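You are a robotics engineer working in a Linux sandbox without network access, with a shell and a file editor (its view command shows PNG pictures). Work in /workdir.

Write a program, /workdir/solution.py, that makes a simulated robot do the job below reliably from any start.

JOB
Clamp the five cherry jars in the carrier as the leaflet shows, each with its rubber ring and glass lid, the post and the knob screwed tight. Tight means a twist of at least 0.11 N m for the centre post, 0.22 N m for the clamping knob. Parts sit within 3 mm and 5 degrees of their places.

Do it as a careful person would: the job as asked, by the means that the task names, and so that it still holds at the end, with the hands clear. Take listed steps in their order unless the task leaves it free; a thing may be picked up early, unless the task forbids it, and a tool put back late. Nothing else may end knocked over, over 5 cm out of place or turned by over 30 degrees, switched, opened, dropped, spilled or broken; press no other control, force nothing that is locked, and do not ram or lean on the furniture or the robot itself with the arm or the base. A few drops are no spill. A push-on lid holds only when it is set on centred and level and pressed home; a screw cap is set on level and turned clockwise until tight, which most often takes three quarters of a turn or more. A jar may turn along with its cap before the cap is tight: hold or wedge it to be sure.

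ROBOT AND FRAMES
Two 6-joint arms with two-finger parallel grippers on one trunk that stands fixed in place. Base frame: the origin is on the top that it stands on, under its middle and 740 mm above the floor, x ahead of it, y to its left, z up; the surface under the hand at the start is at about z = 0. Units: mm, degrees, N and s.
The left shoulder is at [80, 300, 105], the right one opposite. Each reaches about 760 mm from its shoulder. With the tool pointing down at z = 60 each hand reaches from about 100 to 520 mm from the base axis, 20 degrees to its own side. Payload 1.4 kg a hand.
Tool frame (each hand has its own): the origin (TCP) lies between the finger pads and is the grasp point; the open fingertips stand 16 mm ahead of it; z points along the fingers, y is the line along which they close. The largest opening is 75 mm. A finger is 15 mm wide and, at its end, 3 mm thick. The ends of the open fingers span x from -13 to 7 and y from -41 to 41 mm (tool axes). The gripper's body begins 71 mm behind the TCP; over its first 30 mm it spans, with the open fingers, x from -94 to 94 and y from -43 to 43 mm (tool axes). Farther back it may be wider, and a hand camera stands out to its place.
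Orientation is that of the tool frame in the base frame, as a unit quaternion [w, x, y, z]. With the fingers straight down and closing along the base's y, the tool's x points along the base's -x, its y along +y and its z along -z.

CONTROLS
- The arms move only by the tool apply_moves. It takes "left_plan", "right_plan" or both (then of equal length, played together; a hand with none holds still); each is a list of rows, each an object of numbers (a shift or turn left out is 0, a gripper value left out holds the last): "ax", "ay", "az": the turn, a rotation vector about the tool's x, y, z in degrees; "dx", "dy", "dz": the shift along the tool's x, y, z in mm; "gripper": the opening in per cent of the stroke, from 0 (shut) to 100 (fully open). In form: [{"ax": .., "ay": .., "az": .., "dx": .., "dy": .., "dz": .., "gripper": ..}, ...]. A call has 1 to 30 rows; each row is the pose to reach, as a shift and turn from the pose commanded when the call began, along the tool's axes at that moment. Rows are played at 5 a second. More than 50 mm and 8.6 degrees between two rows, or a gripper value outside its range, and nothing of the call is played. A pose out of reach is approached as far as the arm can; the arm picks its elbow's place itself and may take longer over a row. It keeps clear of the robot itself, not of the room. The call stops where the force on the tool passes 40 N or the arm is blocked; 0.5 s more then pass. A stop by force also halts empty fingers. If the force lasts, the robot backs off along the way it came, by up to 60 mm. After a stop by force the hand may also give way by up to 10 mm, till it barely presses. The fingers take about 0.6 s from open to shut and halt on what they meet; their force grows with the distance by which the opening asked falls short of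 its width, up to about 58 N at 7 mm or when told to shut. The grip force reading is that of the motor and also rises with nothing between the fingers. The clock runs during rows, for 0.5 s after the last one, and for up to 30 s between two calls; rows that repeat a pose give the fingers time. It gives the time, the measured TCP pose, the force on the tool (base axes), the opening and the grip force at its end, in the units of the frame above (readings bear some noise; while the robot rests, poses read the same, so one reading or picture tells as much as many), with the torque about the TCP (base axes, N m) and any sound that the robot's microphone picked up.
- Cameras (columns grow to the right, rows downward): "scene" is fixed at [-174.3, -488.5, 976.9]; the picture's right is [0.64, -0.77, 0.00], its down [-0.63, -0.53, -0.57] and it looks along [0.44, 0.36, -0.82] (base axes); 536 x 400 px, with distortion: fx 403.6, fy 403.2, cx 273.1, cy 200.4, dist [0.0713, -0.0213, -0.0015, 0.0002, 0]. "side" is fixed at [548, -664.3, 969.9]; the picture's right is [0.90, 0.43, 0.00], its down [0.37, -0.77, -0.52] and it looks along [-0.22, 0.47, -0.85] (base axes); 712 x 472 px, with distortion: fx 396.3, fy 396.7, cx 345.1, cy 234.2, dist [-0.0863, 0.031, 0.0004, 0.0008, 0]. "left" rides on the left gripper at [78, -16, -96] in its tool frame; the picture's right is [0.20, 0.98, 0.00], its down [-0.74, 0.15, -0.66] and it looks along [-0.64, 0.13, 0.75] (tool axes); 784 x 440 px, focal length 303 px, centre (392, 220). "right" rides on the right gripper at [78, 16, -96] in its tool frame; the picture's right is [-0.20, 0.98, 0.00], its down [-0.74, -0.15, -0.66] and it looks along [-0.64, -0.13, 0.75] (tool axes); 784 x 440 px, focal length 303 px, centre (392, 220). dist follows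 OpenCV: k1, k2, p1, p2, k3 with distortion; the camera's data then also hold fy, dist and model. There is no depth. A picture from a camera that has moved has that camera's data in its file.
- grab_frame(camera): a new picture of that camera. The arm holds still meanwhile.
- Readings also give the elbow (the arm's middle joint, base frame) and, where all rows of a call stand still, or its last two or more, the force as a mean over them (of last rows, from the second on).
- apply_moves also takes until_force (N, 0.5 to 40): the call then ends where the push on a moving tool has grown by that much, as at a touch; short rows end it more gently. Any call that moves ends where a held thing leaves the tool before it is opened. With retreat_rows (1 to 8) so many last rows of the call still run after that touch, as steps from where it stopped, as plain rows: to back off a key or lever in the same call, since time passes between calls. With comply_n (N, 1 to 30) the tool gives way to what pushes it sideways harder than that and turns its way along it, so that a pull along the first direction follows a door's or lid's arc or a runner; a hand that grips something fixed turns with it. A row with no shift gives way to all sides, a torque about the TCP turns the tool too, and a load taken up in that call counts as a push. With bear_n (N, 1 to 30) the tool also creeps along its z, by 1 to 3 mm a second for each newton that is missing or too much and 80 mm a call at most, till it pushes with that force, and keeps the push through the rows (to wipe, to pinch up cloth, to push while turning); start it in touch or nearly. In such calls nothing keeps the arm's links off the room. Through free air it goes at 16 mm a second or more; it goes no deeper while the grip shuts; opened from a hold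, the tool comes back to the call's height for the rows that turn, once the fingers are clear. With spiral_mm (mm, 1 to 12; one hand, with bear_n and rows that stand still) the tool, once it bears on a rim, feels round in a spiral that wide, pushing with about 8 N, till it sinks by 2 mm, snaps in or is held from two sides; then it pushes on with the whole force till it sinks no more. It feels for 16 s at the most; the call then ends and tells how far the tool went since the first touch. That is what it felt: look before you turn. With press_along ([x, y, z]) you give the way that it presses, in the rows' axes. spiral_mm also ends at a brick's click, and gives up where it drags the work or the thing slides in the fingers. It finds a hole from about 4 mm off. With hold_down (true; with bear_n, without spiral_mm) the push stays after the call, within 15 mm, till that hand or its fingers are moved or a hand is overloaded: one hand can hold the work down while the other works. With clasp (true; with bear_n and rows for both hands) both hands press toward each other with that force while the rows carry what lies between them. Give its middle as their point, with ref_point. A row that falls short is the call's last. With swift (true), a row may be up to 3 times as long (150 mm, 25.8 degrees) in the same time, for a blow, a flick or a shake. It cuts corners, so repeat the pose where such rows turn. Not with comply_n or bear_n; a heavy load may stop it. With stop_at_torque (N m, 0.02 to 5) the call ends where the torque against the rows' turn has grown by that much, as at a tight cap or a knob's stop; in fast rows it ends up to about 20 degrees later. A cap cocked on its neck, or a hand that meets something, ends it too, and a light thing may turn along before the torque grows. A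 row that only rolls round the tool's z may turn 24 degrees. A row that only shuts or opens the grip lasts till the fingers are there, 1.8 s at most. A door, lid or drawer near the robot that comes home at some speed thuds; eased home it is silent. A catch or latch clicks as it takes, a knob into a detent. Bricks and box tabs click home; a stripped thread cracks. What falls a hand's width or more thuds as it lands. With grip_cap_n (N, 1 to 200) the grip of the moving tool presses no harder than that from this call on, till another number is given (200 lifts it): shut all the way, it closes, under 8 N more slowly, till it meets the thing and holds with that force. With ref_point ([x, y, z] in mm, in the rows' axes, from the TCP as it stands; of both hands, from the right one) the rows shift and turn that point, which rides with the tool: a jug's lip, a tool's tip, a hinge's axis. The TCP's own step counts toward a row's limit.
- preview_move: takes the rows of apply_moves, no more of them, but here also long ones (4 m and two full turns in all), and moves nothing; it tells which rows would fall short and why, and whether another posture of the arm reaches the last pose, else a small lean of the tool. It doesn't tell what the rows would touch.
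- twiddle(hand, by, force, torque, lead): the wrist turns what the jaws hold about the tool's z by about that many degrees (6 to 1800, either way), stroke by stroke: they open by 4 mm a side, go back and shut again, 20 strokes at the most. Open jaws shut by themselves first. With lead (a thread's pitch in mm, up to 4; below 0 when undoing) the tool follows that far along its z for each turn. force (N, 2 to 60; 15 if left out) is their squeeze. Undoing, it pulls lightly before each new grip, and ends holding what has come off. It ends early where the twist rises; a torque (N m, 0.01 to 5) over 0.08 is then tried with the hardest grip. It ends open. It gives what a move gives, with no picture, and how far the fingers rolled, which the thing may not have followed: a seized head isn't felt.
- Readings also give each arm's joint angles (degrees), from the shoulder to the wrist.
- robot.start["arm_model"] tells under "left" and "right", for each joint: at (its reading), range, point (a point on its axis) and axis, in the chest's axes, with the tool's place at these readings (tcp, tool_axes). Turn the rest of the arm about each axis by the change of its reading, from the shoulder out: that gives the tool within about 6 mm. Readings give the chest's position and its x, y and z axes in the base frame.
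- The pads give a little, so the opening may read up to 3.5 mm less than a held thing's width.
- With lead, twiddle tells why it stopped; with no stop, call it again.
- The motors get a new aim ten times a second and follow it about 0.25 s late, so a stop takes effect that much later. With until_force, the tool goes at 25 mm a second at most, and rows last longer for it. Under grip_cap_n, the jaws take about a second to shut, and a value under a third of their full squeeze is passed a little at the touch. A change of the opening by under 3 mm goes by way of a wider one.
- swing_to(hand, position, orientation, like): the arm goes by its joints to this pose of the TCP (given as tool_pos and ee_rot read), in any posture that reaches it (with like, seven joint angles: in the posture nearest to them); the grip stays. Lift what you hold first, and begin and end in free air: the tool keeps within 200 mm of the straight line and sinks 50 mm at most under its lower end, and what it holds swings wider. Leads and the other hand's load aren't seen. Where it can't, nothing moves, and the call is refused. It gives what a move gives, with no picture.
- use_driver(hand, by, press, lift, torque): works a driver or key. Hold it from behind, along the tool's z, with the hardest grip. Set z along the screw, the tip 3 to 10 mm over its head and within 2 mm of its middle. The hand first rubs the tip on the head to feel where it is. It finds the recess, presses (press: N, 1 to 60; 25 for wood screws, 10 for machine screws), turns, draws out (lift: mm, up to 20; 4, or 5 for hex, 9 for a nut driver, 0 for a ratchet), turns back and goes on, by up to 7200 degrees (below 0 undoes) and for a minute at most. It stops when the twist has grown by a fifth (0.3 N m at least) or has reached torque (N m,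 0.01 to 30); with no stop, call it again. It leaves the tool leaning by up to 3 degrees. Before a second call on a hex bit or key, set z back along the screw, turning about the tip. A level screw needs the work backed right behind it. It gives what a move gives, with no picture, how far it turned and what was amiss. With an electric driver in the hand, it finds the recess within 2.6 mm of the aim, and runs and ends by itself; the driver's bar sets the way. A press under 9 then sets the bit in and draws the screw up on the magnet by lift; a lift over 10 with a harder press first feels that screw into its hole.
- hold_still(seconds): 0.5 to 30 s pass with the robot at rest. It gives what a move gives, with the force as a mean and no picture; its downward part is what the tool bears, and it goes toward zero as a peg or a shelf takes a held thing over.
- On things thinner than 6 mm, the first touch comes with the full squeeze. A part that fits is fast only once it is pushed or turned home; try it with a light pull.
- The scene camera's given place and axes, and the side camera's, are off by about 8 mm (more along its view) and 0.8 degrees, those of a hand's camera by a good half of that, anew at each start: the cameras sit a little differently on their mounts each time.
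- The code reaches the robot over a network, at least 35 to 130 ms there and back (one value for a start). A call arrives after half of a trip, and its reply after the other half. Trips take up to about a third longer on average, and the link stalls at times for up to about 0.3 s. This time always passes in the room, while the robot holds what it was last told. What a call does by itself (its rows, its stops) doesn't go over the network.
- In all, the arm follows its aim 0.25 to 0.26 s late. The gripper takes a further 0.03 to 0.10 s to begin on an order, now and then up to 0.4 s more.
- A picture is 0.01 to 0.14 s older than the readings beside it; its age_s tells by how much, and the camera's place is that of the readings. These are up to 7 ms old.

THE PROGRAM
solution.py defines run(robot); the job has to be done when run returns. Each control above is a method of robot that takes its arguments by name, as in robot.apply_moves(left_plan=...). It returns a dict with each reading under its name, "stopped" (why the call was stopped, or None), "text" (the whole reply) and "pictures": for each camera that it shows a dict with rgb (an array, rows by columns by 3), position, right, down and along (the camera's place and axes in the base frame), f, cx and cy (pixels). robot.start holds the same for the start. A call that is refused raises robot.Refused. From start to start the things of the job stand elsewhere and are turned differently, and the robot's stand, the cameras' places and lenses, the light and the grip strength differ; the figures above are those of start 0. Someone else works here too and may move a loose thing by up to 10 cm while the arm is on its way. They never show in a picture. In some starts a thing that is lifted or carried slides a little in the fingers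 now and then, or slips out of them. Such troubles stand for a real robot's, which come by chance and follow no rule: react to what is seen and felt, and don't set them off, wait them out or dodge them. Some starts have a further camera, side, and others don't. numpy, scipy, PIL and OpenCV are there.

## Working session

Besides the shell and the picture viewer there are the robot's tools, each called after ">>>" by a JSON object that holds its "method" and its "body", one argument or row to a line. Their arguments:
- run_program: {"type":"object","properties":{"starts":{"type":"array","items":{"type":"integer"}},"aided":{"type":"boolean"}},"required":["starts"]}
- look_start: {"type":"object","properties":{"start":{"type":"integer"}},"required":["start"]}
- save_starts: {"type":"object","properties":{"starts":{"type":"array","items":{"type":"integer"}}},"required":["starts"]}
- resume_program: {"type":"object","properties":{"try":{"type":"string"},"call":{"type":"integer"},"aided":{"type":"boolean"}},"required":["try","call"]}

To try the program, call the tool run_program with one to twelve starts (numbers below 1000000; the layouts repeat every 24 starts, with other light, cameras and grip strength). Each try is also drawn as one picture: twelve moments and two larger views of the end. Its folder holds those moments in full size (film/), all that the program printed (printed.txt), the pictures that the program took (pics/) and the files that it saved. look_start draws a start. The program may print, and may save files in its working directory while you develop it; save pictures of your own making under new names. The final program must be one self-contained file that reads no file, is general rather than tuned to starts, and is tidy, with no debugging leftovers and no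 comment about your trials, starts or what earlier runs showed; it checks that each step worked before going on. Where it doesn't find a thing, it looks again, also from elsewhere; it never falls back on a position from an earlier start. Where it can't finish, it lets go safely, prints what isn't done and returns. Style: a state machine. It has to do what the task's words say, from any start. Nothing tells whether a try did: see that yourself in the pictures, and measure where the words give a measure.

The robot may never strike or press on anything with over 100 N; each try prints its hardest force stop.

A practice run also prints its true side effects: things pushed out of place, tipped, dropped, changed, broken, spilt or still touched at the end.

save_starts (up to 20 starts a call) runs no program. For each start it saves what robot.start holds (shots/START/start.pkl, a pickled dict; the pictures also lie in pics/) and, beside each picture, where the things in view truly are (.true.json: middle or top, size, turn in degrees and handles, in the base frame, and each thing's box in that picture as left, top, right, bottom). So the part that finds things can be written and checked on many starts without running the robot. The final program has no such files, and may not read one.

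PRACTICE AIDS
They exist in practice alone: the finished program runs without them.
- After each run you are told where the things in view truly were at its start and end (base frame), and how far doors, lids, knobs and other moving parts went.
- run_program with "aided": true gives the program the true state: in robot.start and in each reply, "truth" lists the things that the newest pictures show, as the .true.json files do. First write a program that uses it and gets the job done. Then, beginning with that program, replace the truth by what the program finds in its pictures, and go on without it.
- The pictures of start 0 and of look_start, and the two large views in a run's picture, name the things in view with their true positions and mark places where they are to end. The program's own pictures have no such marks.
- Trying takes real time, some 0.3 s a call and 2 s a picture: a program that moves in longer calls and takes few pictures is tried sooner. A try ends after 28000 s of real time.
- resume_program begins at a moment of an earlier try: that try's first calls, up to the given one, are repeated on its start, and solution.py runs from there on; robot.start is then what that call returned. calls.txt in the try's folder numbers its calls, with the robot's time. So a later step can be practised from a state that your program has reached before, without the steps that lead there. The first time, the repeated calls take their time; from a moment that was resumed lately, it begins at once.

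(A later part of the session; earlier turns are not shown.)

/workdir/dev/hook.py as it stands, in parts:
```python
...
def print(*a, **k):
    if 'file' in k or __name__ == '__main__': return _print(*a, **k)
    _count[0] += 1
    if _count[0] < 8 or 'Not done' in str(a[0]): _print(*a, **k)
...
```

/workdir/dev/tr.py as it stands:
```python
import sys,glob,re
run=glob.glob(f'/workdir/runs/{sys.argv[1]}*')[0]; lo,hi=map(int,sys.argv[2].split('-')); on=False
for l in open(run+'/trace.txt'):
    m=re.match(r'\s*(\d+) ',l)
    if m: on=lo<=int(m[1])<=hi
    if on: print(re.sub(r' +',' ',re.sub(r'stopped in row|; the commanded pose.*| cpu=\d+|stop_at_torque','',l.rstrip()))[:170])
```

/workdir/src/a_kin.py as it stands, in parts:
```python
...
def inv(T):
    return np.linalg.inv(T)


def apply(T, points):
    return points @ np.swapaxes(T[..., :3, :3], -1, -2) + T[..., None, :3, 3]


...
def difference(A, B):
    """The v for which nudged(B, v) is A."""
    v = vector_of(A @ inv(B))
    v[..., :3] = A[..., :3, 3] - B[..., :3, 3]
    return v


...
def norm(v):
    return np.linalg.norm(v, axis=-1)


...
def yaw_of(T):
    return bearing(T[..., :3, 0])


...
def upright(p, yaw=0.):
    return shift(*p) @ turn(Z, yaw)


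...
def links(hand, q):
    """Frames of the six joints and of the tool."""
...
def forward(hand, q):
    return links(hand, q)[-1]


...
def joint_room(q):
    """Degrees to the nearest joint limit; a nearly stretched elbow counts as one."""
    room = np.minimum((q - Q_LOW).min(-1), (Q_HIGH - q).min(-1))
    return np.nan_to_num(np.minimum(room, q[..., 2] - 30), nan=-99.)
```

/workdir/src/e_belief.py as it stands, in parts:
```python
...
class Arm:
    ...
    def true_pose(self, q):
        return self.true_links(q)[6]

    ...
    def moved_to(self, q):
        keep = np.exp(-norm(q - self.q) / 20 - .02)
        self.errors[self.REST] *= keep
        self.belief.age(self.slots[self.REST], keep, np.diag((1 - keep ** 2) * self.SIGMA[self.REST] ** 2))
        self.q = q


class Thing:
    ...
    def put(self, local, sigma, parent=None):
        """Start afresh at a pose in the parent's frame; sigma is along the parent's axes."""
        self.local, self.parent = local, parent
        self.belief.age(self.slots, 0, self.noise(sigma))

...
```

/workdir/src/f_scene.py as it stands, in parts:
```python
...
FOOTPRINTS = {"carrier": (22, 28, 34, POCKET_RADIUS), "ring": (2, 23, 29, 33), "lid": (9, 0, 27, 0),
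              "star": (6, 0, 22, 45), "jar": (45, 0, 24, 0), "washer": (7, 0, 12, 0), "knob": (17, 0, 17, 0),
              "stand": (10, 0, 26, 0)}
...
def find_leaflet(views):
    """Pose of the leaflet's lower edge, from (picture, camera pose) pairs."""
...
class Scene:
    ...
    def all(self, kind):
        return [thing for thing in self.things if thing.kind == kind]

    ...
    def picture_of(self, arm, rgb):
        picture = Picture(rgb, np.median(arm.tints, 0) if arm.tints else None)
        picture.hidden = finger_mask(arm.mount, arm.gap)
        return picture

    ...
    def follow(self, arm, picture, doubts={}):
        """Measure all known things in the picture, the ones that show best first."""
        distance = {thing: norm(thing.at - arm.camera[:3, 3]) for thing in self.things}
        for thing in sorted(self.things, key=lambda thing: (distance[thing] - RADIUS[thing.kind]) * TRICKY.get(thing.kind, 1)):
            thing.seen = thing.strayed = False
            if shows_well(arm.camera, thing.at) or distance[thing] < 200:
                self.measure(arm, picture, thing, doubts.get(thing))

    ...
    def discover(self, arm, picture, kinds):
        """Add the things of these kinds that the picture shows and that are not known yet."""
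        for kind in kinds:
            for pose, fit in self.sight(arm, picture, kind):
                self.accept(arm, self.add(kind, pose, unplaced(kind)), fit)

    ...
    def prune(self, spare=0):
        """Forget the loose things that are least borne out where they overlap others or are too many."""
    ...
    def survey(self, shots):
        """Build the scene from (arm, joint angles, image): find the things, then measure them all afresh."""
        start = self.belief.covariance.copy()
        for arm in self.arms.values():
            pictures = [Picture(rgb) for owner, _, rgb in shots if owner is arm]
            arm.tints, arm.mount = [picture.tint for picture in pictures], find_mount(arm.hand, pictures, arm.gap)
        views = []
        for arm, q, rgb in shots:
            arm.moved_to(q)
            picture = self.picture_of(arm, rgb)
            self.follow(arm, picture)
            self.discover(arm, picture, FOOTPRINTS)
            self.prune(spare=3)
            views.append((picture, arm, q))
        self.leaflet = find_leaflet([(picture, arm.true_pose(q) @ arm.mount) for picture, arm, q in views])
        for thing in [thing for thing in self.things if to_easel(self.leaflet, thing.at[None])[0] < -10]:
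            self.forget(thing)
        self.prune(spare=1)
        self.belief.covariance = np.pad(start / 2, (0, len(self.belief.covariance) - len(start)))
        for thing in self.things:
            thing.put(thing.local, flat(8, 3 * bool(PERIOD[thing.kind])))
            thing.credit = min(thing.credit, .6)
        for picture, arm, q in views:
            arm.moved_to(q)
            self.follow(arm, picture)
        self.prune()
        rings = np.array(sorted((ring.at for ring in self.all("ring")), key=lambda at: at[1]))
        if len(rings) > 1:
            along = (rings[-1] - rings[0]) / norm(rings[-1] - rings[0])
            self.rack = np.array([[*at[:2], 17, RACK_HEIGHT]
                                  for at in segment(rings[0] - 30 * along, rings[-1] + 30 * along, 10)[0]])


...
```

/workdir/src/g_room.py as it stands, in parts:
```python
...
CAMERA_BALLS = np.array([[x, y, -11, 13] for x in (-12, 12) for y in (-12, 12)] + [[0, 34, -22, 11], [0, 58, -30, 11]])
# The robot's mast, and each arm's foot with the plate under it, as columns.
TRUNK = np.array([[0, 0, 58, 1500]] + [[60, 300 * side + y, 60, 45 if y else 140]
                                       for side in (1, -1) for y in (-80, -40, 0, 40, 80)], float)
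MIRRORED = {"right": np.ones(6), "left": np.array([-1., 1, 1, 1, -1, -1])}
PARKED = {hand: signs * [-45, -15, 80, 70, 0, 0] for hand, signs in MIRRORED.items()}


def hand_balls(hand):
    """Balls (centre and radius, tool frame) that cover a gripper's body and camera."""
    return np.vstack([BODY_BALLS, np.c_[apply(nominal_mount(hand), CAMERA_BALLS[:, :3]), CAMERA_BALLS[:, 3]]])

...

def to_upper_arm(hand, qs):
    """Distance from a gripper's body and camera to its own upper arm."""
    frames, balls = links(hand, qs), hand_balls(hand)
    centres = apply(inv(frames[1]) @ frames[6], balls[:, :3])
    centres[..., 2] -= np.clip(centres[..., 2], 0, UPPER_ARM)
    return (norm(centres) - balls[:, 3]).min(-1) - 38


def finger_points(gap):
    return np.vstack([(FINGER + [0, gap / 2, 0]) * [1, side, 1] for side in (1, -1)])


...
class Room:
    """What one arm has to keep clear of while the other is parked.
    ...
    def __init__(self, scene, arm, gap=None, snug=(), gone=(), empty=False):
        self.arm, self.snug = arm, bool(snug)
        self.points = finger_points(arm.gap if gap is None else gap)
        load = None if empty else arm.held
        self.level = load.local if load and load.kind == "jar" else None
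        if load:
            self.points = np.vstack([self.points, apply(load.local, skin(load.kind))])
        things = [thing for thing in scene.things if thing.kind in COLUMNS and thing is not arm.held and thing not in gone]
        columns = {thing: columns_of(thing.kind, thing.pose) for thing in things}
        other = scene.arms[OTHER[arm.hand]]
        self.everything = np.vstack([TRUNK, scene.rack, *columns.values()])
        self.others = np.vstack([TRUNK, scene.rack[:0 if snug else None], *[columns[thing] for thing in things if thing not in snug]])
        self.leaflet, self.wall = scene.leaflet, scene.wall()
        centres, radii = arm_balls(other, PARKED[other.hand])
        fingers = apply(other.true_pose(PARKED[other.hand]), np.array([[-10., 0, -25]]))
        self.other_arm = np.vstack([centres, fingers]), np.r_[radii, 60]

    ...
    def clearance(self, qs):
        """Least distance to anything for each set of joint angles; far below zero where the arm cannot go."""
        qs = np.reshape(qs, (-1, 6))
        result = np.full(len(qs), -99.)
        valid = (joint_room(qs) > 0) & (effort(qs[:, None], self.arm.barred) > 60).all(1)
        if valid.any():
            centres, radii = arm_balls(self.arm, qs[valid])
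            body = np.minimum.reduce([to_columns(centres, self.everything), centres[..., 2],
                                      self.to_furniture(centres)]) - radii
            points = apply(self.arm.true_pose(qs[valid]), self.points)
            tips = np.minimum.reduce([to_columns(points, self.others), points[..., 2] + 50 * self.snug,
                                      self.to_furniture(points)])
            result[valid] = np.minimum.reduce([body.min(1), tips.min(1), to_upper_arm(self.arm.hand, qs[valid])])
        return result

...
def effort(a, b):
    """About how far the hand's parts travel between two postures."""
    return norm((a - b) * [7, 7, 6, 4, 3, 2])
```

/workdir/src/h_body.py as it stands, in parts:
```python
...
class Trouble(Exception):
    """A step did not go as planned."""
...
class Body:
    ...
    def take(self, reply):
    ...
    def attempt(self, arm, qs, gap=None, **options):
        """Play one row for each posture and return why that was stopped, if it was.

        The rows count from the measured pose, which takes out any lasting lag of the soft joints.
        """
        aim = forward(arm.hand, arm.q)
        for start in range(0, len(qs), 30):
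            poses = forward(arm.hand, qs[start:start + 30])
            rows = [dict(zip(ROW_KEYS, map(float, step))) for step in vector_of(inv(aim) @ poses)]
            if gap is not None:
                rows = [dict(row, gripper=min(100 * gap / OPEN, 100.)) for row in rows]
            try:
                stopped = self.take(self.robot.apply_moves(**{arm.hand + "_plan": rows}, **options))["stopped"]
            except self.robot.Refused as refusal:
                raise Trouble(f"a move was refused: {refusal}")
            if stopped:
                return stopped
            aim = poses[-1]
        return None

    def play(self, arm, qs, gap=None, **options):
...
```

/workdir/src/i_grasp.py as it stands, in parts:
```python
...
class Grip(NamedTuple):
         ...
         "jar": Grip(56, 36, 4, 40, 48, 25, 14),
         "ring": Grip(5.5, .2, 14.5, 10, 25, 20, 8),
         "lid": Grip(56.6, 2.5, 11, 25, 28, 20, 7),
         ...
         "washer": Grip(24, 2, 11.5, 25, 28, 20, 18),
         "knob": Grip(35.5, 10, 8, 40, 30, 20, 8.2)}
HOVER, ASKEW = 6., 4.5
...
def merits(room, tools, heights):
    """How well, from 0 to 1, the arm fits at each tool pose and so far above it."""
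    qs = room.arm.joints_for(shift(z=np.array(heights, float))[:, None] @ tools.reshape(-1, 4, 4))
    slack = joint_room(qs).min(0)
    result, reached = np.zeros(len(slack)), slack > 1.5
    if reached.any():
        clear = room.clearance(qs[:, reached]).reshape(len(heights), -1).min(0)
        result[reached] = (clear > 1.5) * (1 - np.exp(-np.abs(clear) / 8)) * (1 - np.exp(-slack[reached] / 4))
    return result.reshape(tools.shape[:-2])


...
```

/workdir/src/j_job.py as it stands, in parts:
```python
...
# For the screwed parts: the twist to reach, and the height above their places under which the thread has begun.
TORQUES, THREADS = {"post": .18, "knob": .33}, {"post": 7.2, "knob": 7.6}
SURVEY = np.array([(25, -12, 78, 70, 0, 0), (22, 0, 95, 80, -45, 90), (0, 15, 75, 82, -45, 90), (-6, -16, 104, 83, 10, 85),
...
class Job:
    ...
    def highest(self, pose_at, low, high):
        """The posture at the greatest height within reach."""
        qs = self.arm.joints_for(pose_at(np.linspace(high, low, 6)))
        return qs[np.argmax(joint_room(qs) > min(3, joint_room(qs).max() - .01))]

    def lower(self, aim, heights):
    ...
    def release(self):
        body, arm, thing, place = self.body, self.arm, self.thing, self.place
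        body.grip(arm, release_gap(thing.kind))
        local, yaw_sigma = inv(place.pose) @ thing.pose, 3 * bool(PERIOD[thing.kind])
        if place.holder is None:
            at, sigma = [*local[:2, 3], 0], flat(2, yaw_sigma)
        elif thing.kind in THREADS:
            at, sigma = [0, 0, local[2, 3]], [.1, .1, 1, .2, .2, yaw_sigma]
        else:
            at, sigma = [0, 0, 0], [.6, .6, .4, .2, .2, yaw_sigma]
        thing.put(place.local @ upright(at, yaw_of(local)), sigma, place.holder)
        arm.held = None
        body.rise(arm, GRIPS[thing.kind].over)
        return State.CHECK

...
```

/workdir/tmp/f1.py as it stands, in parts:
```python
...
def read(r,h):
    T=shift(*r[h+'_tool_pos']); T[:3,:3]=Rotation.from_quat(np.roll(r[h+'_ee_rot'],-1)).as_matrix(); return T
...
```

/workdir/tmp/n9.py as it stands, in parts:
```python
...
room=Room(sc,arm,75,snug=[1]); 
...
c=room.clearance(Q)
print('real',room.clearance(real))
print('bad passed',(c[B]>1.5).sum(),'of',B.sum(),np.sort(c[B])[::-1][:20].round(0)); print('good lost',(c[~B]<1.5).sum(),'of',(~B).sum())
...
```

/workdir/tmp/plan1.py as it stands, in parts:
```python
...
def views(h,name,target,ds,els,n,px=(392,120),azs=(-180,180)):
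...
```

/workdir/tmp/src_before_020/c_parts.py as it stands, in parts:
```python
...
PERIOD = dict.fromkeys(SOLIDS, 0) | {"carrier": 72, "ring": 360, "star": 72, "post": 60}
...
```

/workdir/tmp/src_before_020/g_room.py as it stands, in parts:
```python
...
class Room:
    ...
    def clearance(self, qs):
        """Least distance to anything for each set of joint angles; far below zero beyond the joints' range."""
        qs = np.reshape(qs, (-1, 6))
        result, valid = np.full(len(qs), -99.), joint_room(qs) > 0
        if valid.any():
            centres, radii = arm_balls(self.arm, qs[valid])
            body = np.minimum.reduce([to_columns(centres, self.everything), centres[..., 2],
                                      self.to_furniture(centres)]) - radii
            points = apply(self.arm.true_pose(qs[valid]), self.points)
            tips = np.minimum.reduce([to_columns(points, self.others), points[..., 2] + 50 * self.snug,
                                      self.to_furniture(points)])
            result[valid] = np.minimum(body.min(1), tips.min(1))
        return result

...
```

```bash
cd /workdir && python - <<'E'
import re
p='src/g_room.py'; s=open(p).read()
a=s.index("# The robot's mast, and each"); b=s.index("MIRRORED = ")
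s=s[:a]+'''# The robot's mast, and each arm's foot with the plate under it, as columns.
TRUNK = np.array([[0, 0, 50, 50], [-5, 0, 38, 110], [-30, 0, 35, 1500]]
                 + [[60, 300 * side + y, 43, 10 if y else 130] for side in (1, -1) for y in (-65, 0, 65)], float)
# The robot keeps these balls of its right hand out of these rods (joint that carries it, two ends, radius).
GUARDED_FINGER = np.array([[-5, -1, -5, 23], [-5, 15, -57, 25], [-75, 10, -64, 29]])
GUARDED_HAND = np.array([[-58, 0, -85, 53], [90, 19, -116, 19], [63, 17, -107, 20]])
GUARDS = [(None, (60, -370, 35), (59, -225, 34), 35), (None, (-31, -7, 0), (-80, -17, 61), 82),
          (None, (-13, -1, 77), (-202, -11, 476), 34), (0, (-5, 0, -37), (17, 7, -6), 40),
          (1, (-15, 2, 7), (-36, -20, 259), 53)]
'''+s[b:]
a=s.index("def to_upper_arm"); b=s.index("def finger_points")
s=s[:a]+'''def to_guards(hand, qs, gap):
    """How far a hand is from where the robot would stop it for meeting its own body."""
    frames, finger = links("right", qs * MIRRORED[hand]), GUARDED_FINGER + [0, gap / 2, 0, 0]
    balls, distances = np.vstack([finger, finger * [1, -1, 1, 1], GUARDED_HAND]), []
    for joint, start, end, radius in GUARDS:
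        centres = apply(frames[6] if joint is None else inv(frames[joint]) @ frames[6], balls[:, :3]) - start
        rod = np.subtract(end, start)
        along = np.clip(centres @ rod / (rod @ rod), 0, 1)
        distances.append(norm(centres - along[..., None] * rod) - balls[:, 3] - radius)
    return np.min(distances, (0, -1))


'''+s[b:]
s=s.replace("to_upper_arm(self.arm.hand, qs[valid])])","to_guards(self.arm.hand, qs[valid], self.gap) + 1])")
s=s.replace('''        self.arm, self.snug = arm, bool(snug)
        self.points = finger_points(arm.gap if gap is None else gap)
''','''        self.arm, self.snug, self.gap = arm, bool(snug), arm.gap if gap is None else gap
        self.points = finger_points(self.gap)
''')
s=s.replace('''        result = np.full(len(qs), -99.)
        valid = (joint_room(qs) > 0) & (effort(qs[:, None], self.arm.barred) > 60).all(1)
''','''        result, valid = np.full(len(qs), -99.), joint_room(qs) > 0
''').replace("far below zero where the arm cannot go","far below zero beyond the joints' range")
open(p,'w').write(s)

p='src/i_grasp.py'; s=open(p).read()
s=s.replace('''    result, reached = np.zeros(len(slack)), slack > 1.5
''','''    result, reached = np.zeros(len(slack)), (slack > 1.5) & (effort(qs[..., None, :], room.arm.barred) > 35).all((0, 2))
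''')
open(p,'w').write(s)

p='src/h_body.py'; s=open(p).read()
s=s.replace('''                stopped = self.take(self.robot.apply_moves(**{arm.hand + "_plan": rows}, **options))["stopped"]
            except self.robot.Refused as refusal:
                raise Trouble(f"a move was refused: {refusal}")
            if stopped:
                return stopped
            aim = poses[-1]
        return None
''','''                reply = self.take(self.robot.apply_moves(**{arm.hand + "_plan": rows}, **options))
            except self.robot.Refused as refusal:
                raise Trouble(f"a move was refused: {refusal}")
            if reply["stopped"]:
                return reply["stopped"]
            aim = poses[-1]
            if "out of reach" in reply["text"] and norm(difference(forward(arm.hand, arm.q), aim)[:3]) > 4:
                arm.barred = np.vstack([arm.barred, qs[-1]])
                return "the arm falls short of a pose"
        return None
''')
open(p,'w').write(s)

p='src/j_job.py'; s=open(p).read()
s=s.replace('''        return qs[np.argmax(joint_room(qs) > min(3, joint_room(qs).max() - .01))]
''','''        room = np.minimum(joint_room(qs), Room(self.scene, self.arm).clearance(qs) / 2)
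        return qs[np.argmax(room > min(3, room.max() - .01))]
''').replace('"""The posture at the greatest height within reach."""','"""The posture at the greatest height that leaves the arm some room."""')
open(p,'w').write(s)
E
sed -i "s/^print('real'/room.gap=75; print('real'/" tmp/n9.py; timeout 200 python tmp/n9.py
```

```text
real [  1.01   3.99 -13.05  -0.53  -0.15   3.89]
bad passed 10 of 145 [11.  9.  7.  4.  4.  3.  3.  3.  3.  2.  1.  1.  1.  0.  0.  0. -0. -0. -0. -0.]
good lost 70 of 3604
[ 51.   2. 128.  85.  31.  12.] [ 180. -275.  102.] 3.0
[ 31.  23. 128.  76. -14.  57.] [ 120. -177.   25.] 3.0
[-60. -36. 138.  62.  -7. -26.] [ 133. -428.   85.] 2.0
[ 43.  -9. 135.  57. -11. -10.] [ 158. -177.   35.] 4.0
[-73.  16. 122.  82.  -0.  -1.] [  94. -406.   60.] 3.0
[ 11.  -6. 135.  62.  -1.   1.] [ 190. -271.   32.] 3.0
[-51.  18. 125.  79.  19.  34.] [ 107. -405.   42.] 7.0
[ 79. -13. 140.  66.   7. -82.] [ 146. -180.   36.] 11.0
[-76.  -2. 135.  74. -24. -42.] [ 123. -383.   48.] 4.0
[ 54. -33. 150.  55. -10. -88.] [ 160. -184.   25.] 9.0
lid (163, -258) ['right n=24 best 0.91 pitch -10.0 q [  5. -14. 144.  58.  -4.  26.]', 'left n=24 best 0.87 pitch 38.0 q [-74.  56.  48.  51.  32.  49.]']
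lid (150, -226) ['right n=24 best 0.89 pitch 0.0 q [ 29. -23. 147.  55.   0.  29.]', 'left n=59 best 0.90 pitch 31.0 q [-76.  53.  50.  59.  28.  57.]']
lid (162, -372) ['right n=53 best 0.91 pitch -10.0 q [-46.  -8. 140.  58.  -3.  18.]', 'left n=0 best 0.00 pitch -20.0 q [nan nan nan nan nan nan]']
lid (170, -254) ['right n=39 best 0.92 pitch 0.0 q [ 13. -22. 147.  55.   0.  27.]', 'left n=36 best 0.83 pitch 31.0 q [-80.  51.  57.  41.  -7. -14.]']
lid (149, -195) ['right n=106 best 0.98 pitch 0.0 q [ 40. -18. 144.  53.   0.  33.]', 'left n=121 best 0.91 pitch 16.0 q [-80.  53.  50.  64.  12.  41.]']
lid (149, -411) ['right n=131 best 0.95 pitch 0.0 q [-38. -18. 145.  54.  -0. -46.]', 'left n=0 best 0.00 pitch -20.0 q [nan nan nan nan nan nan]']
lid (44, -159) ['right n=4 best 0.47 pitch 8.0 q [ 94. -24. 147.  50.   3.  21.]', 'left n=34 best 0.61 pitch 16.0 q [-92.  39.  74.  51.   7.  22.]']
jar (174, -304) ['right n=40 best 0.88 pitch 0.0 q [-11. -26. 141.  65.   0.  25.]', 'left n=12 best 0.86 pitch 52.0 q [-73.  52.  56.  27.  33.  29.]']
jar (180, -327) ['right n=61 best 0.92 pitch 0.0 q [-22. -24. 140.  64.   0.  28.]', 'left n=5 best 0.79 pitch 52.0 q [-78.  51.  60.  16.   7.   5.]']
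jar (115, -420) ['right n=52 best 0.85 pitch 0.0 q [-53. -23. 139.  63.  -0. -39.]', 'left n=0 best 0.00 pitch -20.0 q [nan nan nan nan nan nan]']
jar (87, -163) ['right n=61 best 0.89 pitch 0.0 q [ 72. -19. 137.  62.   0.  22.]', 'left n=86 best 0.82 pitch 16.0 q [-87.  40.  65.  60.   8.  27.]']
jar (27, -147) ['right n=85 best 0.81 pitch 8.0 q [ 98. -23. 138.  58.   4.  33.]', 'left n=62 best 0.90 pitch -10.0 q [ -85.   36.   74.   67.   11. -100.]']
lid (38, -118) ['right n=35 best 0.69 pitch -10.0 q [ 73. -17. 146.  51. -10.  88.]', 'left n=94 best 0.96 pitch 0.0 q [-88.  40.  73.  65.   1. -59.]']
lid (92, -478) ['right n=218 best 1.00 pitch 0.0 q [-85.  -6. 135.  51.   0.  23.]', 'left n=0 best 0.00 pitch -20.0 q [nan nan nan nan nan nan]']
```

```bash
cd /workdir && python - <<'E'
p='src/g_room.py'; s=open(p).read()
s=s.replace("(1, (-15, 2, 7), (-36, -20, 259), 53)]","(1, (-15, 2, 7), (-36, -20, 259), 57)]")
open(p,'w').write(s)
p='src/f_scene.py'; s=open(p).read()
s=s.replace('''        views = []
        for arm, q, rgb in shots:
            arm.moved_to(q)
            picture = self.picture_of(arm, rgb)
            self.follow(arm, picture)
            self.discover(arm, picture, FOOTPRINTS)
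            self.prune(spare=3)
            views.append((picture, arm, q))
        self.leaflet = find_leaflet([(picture, arm.true_pose(q) @ arm.mount) for picture, arm, q in views])
''','''        for arm, q, rgb in shots:
            arm.moved_to(q)
            picture = self.picture_of(arm, rgb)
            self.follow(arm, picture)
            self.discover(arm, picture, FOOTPRINTS)
            self.prune(spare=3)
        self.leaflet = find_leaflet((self.picture_of(arm, rgb), arm.true_pose(q) @ arm.mount) for arm, q, rgb in shots)
''')
s=s.replace('''        for picture, arm, q in views:
            arm.moved_to(q)
            self.follow(arm, picture)
''','''        for arm, q, rgb in shots:
            arm.moved_to(q)
            self.follow(arm, self.picture_of(arm, rgb))
''')
open(p,'w').write(s)
p='src/j_job.py'; s=open(p).read()
s=s.replace('''thing.put(place.local @ upright(at, yaw_of(local)), sigma, place.holder)''','''thing.put(place.local @ upright(at, yaw_of(local) * bool(PERIOD[thing.kind])), sigma, place.holder)''')
s=s.replace('{"post": 7.2, "knob": 7.6}','{"post": 7.2, "knob": 9.2}')
open(p,'w').write(s)
p='src/i_grasp.py'; s=open(p).read()
s=s.replace('Grip(35.5, 10, 8, 40, 30, 20, 8.2)','Grip(35.5, 10, 8, 40, 30, 20, 9.5)').replace('Grip(5.5, .2, 14.5','Grip(5.5, -.8, 14.5')
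open(p,'w').write(s)
E
cat > tmp/m4.py <<'E'
exec(open('tmp/m1.py').read().split("if __name__")[0])
import resource
t0=time.time(); sc,V,OB=survey(sorted(glob.glob('runs/009_*'))[0]); print(time.time()-t0,resource.getrusage(0).ru_maxrss/1e3,[t.kind for t in sc.things])
E
timeout 300 python tmp/m4.py; cat tmp/k1.py | head -30; timeout 100 python tmp/k1.py | tail -50
```

```text
15.056572198867798 384.5 ['carrier', 'jar', 'knob', 'ring', 'ring', 'ring', 'jar', 'jar', 'ring', 'jar', 'jar', 'ring', 'lid', 'washer', 'lid', 'lid', 'lid', 'lid', 'star', 'stand']
import re,sys,numpy as np
for run in sys.argv[1:]:
    L=open(f'runs/{run}/trace.txt').read().split('\n'); st=''; out=[]
    for i,l in enumerate(L):
        m=re.match(r'\d+ ([A-Z]+) (\w*)',l)
        if m:
            st=m[1]+m[2]
            if st=='GRASPknob': out.append('\n')
        m=re.match(r'\s*(\d+) \dr rel\[(.*?)\] tilt (\S+).*F\[(.*?)\]',l)
        if m and st=='SEATknob' and 'LOOK' in L[i+1]:
            F=float(m[4].split()[2]); k=re.search(r'rel\[(.*?)\]',L[i+1]); v=np.array(k[1].split(),float)
            if F>3: out.append(f'({v[0]:.1f},{v[1]:.1f}|{v[2]:.1f} F{F:.0f})')
    print(run,' '.join(out))
```

```bash
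cd /workdir && cat tmp/k2.py; timeout 100 python tmp/k2.py 020 | head -70; cat dev/show.py
```

```text
import re,sys,glob,numpy as np
for run in sorted(glob.glob(f'runs/{sys.argv[1]}*')):
    L=open(f'{run}/trace.txt').read().split('\n')
    for i,l in enumerate(L):
        if re.match(r'\d+ HOOK',l) and len(L)>i+11:
            g=lambda l:re.search(r'rel\[(.*?)\]',l)[1]; F=lambda l:re.search(r'F\[(.*?)\]',l)[1]
            try:
              j=next(j for j in range(i,i+16) if L[j].startswith('OFFSET')); r=next(j for j in range(i,i+16) if 'RELEASE' in L[j])
              print(run[-2:],l.split()[0],re.search(r'inhand\[.*\]',L[i+2])[0],re.search(r'gap \S+',L[i+1])[0],'|',g(L[r-2]),'F',F(L[r-2]),'|',g(L[r-1]),'F',F(L[r-1]),'|',g(L[r+1]),'|',L[j][12:32])
            except Exception as e: pass
25 322 inhand[-1.8 -1.1 0.2 -3.0 0.5 -2.8] gap 4.5/14 | 0.7 0.4 6.7 F 1 -2 1 | -0.8 -0.6 7.3 F -1 1 -0 | -1.0 -0.6 7.4 | [0.9 0.0 0.1 0.6] [1
25 348 inhand[-0.6 0.7 0.0 0.5 0.4 1.6] gap 4.8/13 | -1.4 -0.9 8.1 F 1 -0 0 | 0.5 0.5 6.0 F -0 -1 2 | 3.4 3.1 6.6 | [0.8 0.1 0.1 0.5] [1
25 372 inhand[0.3 0.5 -0.1 0.1 -0.3 0.0] gap 5.5/14 | 0.7 0.2 6.4 F 1 -0 2 | -1.4 1.1 6.7 F -0 -1 -2 | -0.9 1.4 7.5 | [1.1 -0.0 0.1 0.9] [
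25 396 inhand[0.4 -0.6 -0.3 -0.1 0.0 0.4] gap 5.5/12 | 1.7 1.7 7.8 F 0 -1 1 | -0.7 -0.7 7.0 F -2 2 -1 | -1.2 -1.9 7.1 | [1.0 -0.1 0.1 0.6] [
25 422 inhand[-0.1 0.6 -0.1 -0.1 0.0 0.5] gap 4.0/14 | -0.8 0.2 7.2 F 1 -0 1 | 0.7 1.0 6.6 F 1 -0 1 | 2.2 1.8 6.6 | [0.7 -0.1 0.0 2.5] [
28 300 inhand[1.7 -1.7 0.2 -4.2 -3.3 3.0] gap 4.5/13 | -0.9 -0.7 7.5 F 2 -2 1 | 0.6 1.2 8.3 F -1 1 -0 | 0.7 1.3 7.9 | [1.6 -0.1 0.0 0.0] [
28 325 inhand[-0.8 0.5 0.8 0.3 -2.1 2.5] gap 3.5/11 | 0.8 -0.4 6.3 F 1 -2 1 | -1.2 0.8 7.8 F -2 3 -2 | -1.6 1.4 7.8 | [0.8 0.2 0.1 1.3] [3
28 371 inhand[1.3 0.7 0.7 0.9 0.3 -4.0] gap 5.6/8 | 0.6 0.4 6.5 F 1 -1 1 | 0.5 -1.0 6.3 F -1 1 -1 | -1.2 -2.0 6.8 | [0.5 -0.0 0.0 0.1] [
28 396 inhand[1.9 0.9 0.1 1.0 0.2 -3.8] gap 4.5/9 | 0.3 1.2 8.7 F -1 0 -1 | 0.5 -0.5 7.8 F -2 2 -2 | 1.0 -1.5 7.6 | [1.0 -0.1 0.1 0.5] [
28 449 inhand[-0.5 0.5 0.1 -0.0 -0.1 1.5] gap 5.2/12 | -0.6 0.8 7.7 F 0 -3 1 | -0.2 -0.3 7.2 F -1 2 -1 | 0.8 -1.6 7.6 | [1.1 -0.2 0.1 4.2] [
29 295 inhand[-0.2 1.2 0.2 2.7 -1.4 0.4] gap 5.2/13 | 0.8 -0.1 7.4 F 2 -4 1 | -0.8 1.3 9.3 F -2 3 -2 | -0.5 1.6 9.0 | [0.3 -0.1 0.1 0.1] [
29 322 inhand[0.2 -0.7 -0.0 -1.7 0.4 -4.0] gap 3.4/13 | 1.1 -0.4 7.6 F 1 2 2 | -0.9 -0.3 6.7 F -1 0 1 | -1.8 -0.6 6.5 | [1.4 -0.3 0.1 2.2] [
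29 351 inhand[-5.3 -0.4 0.1 -1.7 0.2 -11.7] gap 5.0/14 | 1.7 -0.2 7.5 F 0 -1 1 | -0.4 -1.0 7.3 F -1 1 -1 | -2.5 0.3 8.0 | [0.4 0.1 0.1 0.9] [2
29 375 inhand[2.2 1.6 -0.5 3.7 -3.7 -3.5] gap 4.3/14 | -0.6 0.4 7.3 F 0 -2 1 | 1.8 -0.3 7.1 F -0 -0 0 | 3.0 -2.7 7.5 | [0.4 0.2 0.1 1.7] [3
29 428 inhand[-0.1 0.5 -0.2 0.1 -0.1 0.8] gap 5.6/13 | -0.4 -1.6 7.5 F -1 -2 -1 | 0.2 1.1 7.5 F -2 -2 -0 | 0.2 1.4 7.3 | [1.3 -0.0 0.1 0.9] [
31 326 inhand[-2.1 0.8 0.3 1.5 0.6 3.8] gap 3.8/13 | 0.4 0.9 9.0 F -1 0 0 | 0.1 0.4 6.4 F -0 0 0 | -3.6 0.5 6.8 | [1.4 -0.1 0.1 1.2] [
31 350 inhand[0.7 -0.4 0.8 -0.1 -0.1 1.7] gap 4.6/13 | 0.3 -0.8 5.6 F 2 -2 2 | 1.0 0.3 6.2 F -2 2 -1 | 2.0 0.7 6.3 | [1.9 0.2 0.0 0.4] [3
31 382 inhand[0.2 0.6 -0.0 -0.0 -0.1 -0.2] gap 4.0/12 | -1.1 0.4 6.5 F -0 -0 2 | 0.6 -0.8 6.7 F -1 2 -1 | 3.4 -3.4 6.9 | [0.5 -0.2 0.1 6.3] [
31 587 inhand[4.3 1.4 21.6 -5.3 -2.6 20.8] gap 5.8/0 | 1.3 -1.0 -14.2 F -1 0 -2 | -0.5 -1.5 -13.9 F 0 -0 0 | -1.2 -2.2 -13.8 | [1.1 -0.3 0.1 8.5] [
32 340 inhand[-0.3 0.8 0.7 0.7 -0.6 1.4] gap 3.8/10 | 1.2 -0.3 6.5 F 0 -0 1 | -0.1 0.5 6.2 F 2 -0 2 | -3.8 0.9 6.7 | [0.8 -0.2 0.1 2.1] [
32 365 inhand[-0.6 -0.4 -0.3 0.3 -0.2 -1.7] gap 4.8/13 | 0.8 0.0 7.8 F 0 0 0 | -0.3 0.2 7.0 F 2 -0 -1 | -2.4 0.4 7.3 | [1.1 -0.2 0.1 1.0] [
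32 393 inhand[-0.2 0.6 0.5 0.6 0.7 0.2] gap 5.4/13 | -0.3 -1.1 6.4 F 0 0 0 | 0.5 -0.3 6.7 F 3 -0 2 | 1.9 1.8 7.0 | [0.2 -0.0 0.1 0.9] [
32 420 inhand[0.6 1.5 -0.1 3.3 -2.3 -0.4] gap 4.2/9 | -1.5 0.5 8.9 F -0 -0 1 | 1.5 -1.0 7.8 F -2 1 -0 | 2.7 -2.0 8.2 | [1.8 -0.3 0.1 5.2] [
32 470 inhand[0.7 -0.9 1.5 -2.8 0.8 -4.5] gap 3.5/12 | 0.4 -0.2 6.2 F -1 1 0 | -1.1 0.9 5.4 F 1 -1 1 | -2.1 1.7 5.6 | [0.6 -0.3 0.1 1.6] [
34 302 inhand[-0.1 0.5 0.7 0.3 -0.3 0.2] gap 4.0/12 | -0.8 -0.9 6.9 F -0 0 1 | 0.6 0.9 6.1 F -2 -1 -1 | 2.7 2.3 6.9 | [0.5 -0.2 0.2 0.8] [
34 341 inhand[0.3 -0.6 -1.1 -1.2 2.0 3.3] gap 5.0/7 | -0.4 -1.1 7.6 F 0 0 0 | -0.1 1.0 9.0 F -1 -0 -1 | 0.3 1.3 8.3 | [0.4 -0.4 0.0 1.1] [
34 392 inhand[-0.3 0.6 -0.2 -0.1 0.1 0.9] gap 5.0/6 | 0.4 -0.2 7.7 F -0 -0 1 | -0.2 0.0 6.9 F 1 -0 1 | -1.6 1.6 6.7 | [0.4 -0.4 0.1 3.8] [
34 442 inhand[0.4 0.5 0.1 -0.2 -0.2 -0.6] gap 4.7/12 | 0.9 -0.2 6.4 F 3 1 1 | -1.4 0.7 7.3 F -1 -1 -2 | -1.5 0.7 7.5 | [0.9 -0.3 0.0 0.0] [
34 493 inhand[1.2 0.9 -0.5 0.8 1.1 -3.1] gap 4.3/13 | 0.1 -1.9 7.6 F 3 1 1 | -0.2 0.6 8.2 F -3 -2 0 | -0.7 1.6 9.0 | [0.6 -0.1 0.1 0.5] [
exec(open('dev/load.py').read())
def replay(f,scale=1,box=(0,0,784,440),do=True,raw=False):
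    sc,h,s,tag=undump(f)[:4]; s=unpack(s); arm=sc.arms[h]; pic=sc.picture_of(arm,s)
    if do: sc.follow(arm,pic)
    x0,y0,x1,y1=box; im=cv2.resize(s,None,fx=scale,fy=scale,interpolation=cv2.INTER_CUBIC)
    view=inv(arm.pose@arm.mount)
    for t in sc.things*(not raw):
        T=view@t.pose
        if T[2,3]<-50 or norm(T[:3,3])>500: continue
        o=Outline(pic,t.kind,T,[(u.kind,view@u.pose) for u in sc.things if u is not t and norm(u.at-t.at)<150])
        if len(o.points): draw(im,o,scale,(0,255,255) if t.seen else (255,0,255))
    return lab(im[int(y0*scale):int(y1*scale),int(x0*scale):int(x1*scale)],f'{f[-8:-4]} {tag}')
if __name__=='__main__':
    run=glob.glob(f'runs/{sys.argv[1]}*')[0]; fs=sorted(glob.glob(run+'/look*.pkl'))
    a=sys.argv[2]; raw='r' in a; a=a.strip('r')
    if '-' in a: lo,hi=map(int,a.split('-')); fs=[f for f in fs if lo<=int(f[-8:-4])<=hi]
    elif a!='all': fs=[f for f in fs if int(f[-8:-4]) in map(int,a.split(','))]
    scale=float(sys.argv[3]) if len(sys.argv)>3 else 1; box=eval(sys.argv[4]) if len(sys.argv)>4 else (150,0,650,400)
    sheet([replay(f,scale,box,raw=raw) for f in fs],max(int(1620/((box[2]-box[0])*scale)),1),'tmp/a.png'); print([f[-8:-4] for f in fs])
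```

```bash
cd /workdir && python dev/tr.py 020_start28 330-352; python dev/show.py 020_start28 334,336,339,341,343,346 1 | tail -3
```

```text
 330 2r rel[-1.6 1.4 7.8] tilt 8.3 yaw 0 F[0 0 1] Tz -0.03 gap 15.7/0
 331 5r rel[-0.0 0.0 0.0] tilt 0.0 yaw 0 F[-2 4 -1] Tz 0.05 gap 15.7/0
331 CHECK ring t=732
 332 LOOK seen rel[-0.7 0.4 0.2] tilt 0.1 yaw -1 clllJwRJrJllsP
OFFSET True [0.8 0.2 0.1 1.3] [343 -60 76]y121t0
332 CHOOSE t=732
332 APPROACH ring left at [482 404 16] pitch 8 -> [347 62 74] t=732
 333 21r hand[22.1 -71.1 75.6 14.8 2.0 -51.9] F[-3 0 -1] Tz -0.03 gap 19.6/0
 334 LOOK seen STRAYED-ring hand[23.1 -69.1 75.7 14.7 3.3 -60.1] rrr
 335 11r hand[-0.3 0.1 38.7 0.1 0.1 -0.1] F[-0 -0 -1] Tz 0.00 gap 19.6/0
 336 LOOK seen hand[-35.9 11.7 38.5 0.3 0.2 88.2] r
336 CHOOSE t=745
336 APPROACH ring left at [483 404 16] pitch 8 -> [347 62 74] t=745
 337 LOOK seen hand[-33.8 38.3 38.5 -0.0 0.3 -36.1] r
 338 8r hand[1.8 1.0 40.5 -0.4 -0.3 -0.1] F[-3 -1 -0] Tz -0.01 gap 19.6/0
 339 LOOK seen hand[0.6 2.5 40.8 -0.3 -0.2 0.1] r
339 GRASP ring t=753
 340 6r hand[-0.9 -1.2 7.5 -0.4 0.2 -0.0] F[6 1 1] Tz -0.02 gap 19.6/0
 341 LOOK seen hand[-2.2 -0.8 6.9 -0.5 0.4 -0.1] r
 342 3r hand[0.3 0.5 1.7 0.2 0.1 0.2] F[1 1 2] Tz -0.02 gap 19.6/0
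 343 LOOK seen hand[0.4 0.5 1.9 0.2 0.1 0.1] r
 344 3r hand[0.4 0.3 0.0 0.2 0.1 0.1] F[3 -0 1] Tz 0.02 gap 19.6/0
 345 2r hand[1.7 1.9 1.5 0.5 -0.7 0.1] F[-0 -1 0] Tz 0.00 gap 0.0/13 STOP 2 (left hand): the held thing left the tool
TROUBLE the fingers missed the ring
345 RECOVER ring t=763
 346 2r rel[136.1 -341.9 -57.9] tilt 0.3 yaw 43 F[1 0 0] Tz -0.03 gap 10.1/0
 347 8r rel[136.1 -341.9 -57.9] tilt 0.3 yaw 43 F[-4 -2 -1] Tz -0.01 gap 10.1/0
 348 LOOK UNSEEN rel[136.1 -341.9 -57.9] tilt 0.3 yaw 43
348 CHOOSE t=767
348 APPROACH ring left at [483 404 16] pitch 8 -> [347 62 74] t=767
 349 LOOK seen hand[0.4 19.6 63.6 0.1 -1.6 40.9] r
349 CHOOSE t=767
349 APPROACH ring left at [501 395 -0] pitch 8 -> [347 62 74] t=767
 350 LOOK UNSEEN hand[0.4 19.6 63.6 0.1 -1.6 40.9]
 351 9r hand[-1.6 -0.4 40.5 0.2 0.5 0.4] F[-2 -0 -1] Tz 0.05 gap 18.9/0
 352 LOOK UNSEEN hand[-1.6 -0.4 40.5 0.2 0.5 0.4]
352 CHOOSE t=778
352 APPROACH ring left at [482 245 16] pitch 8 -> [347 62 74] t=778
['0334', '0336', '0339', '0341', '0343']
```

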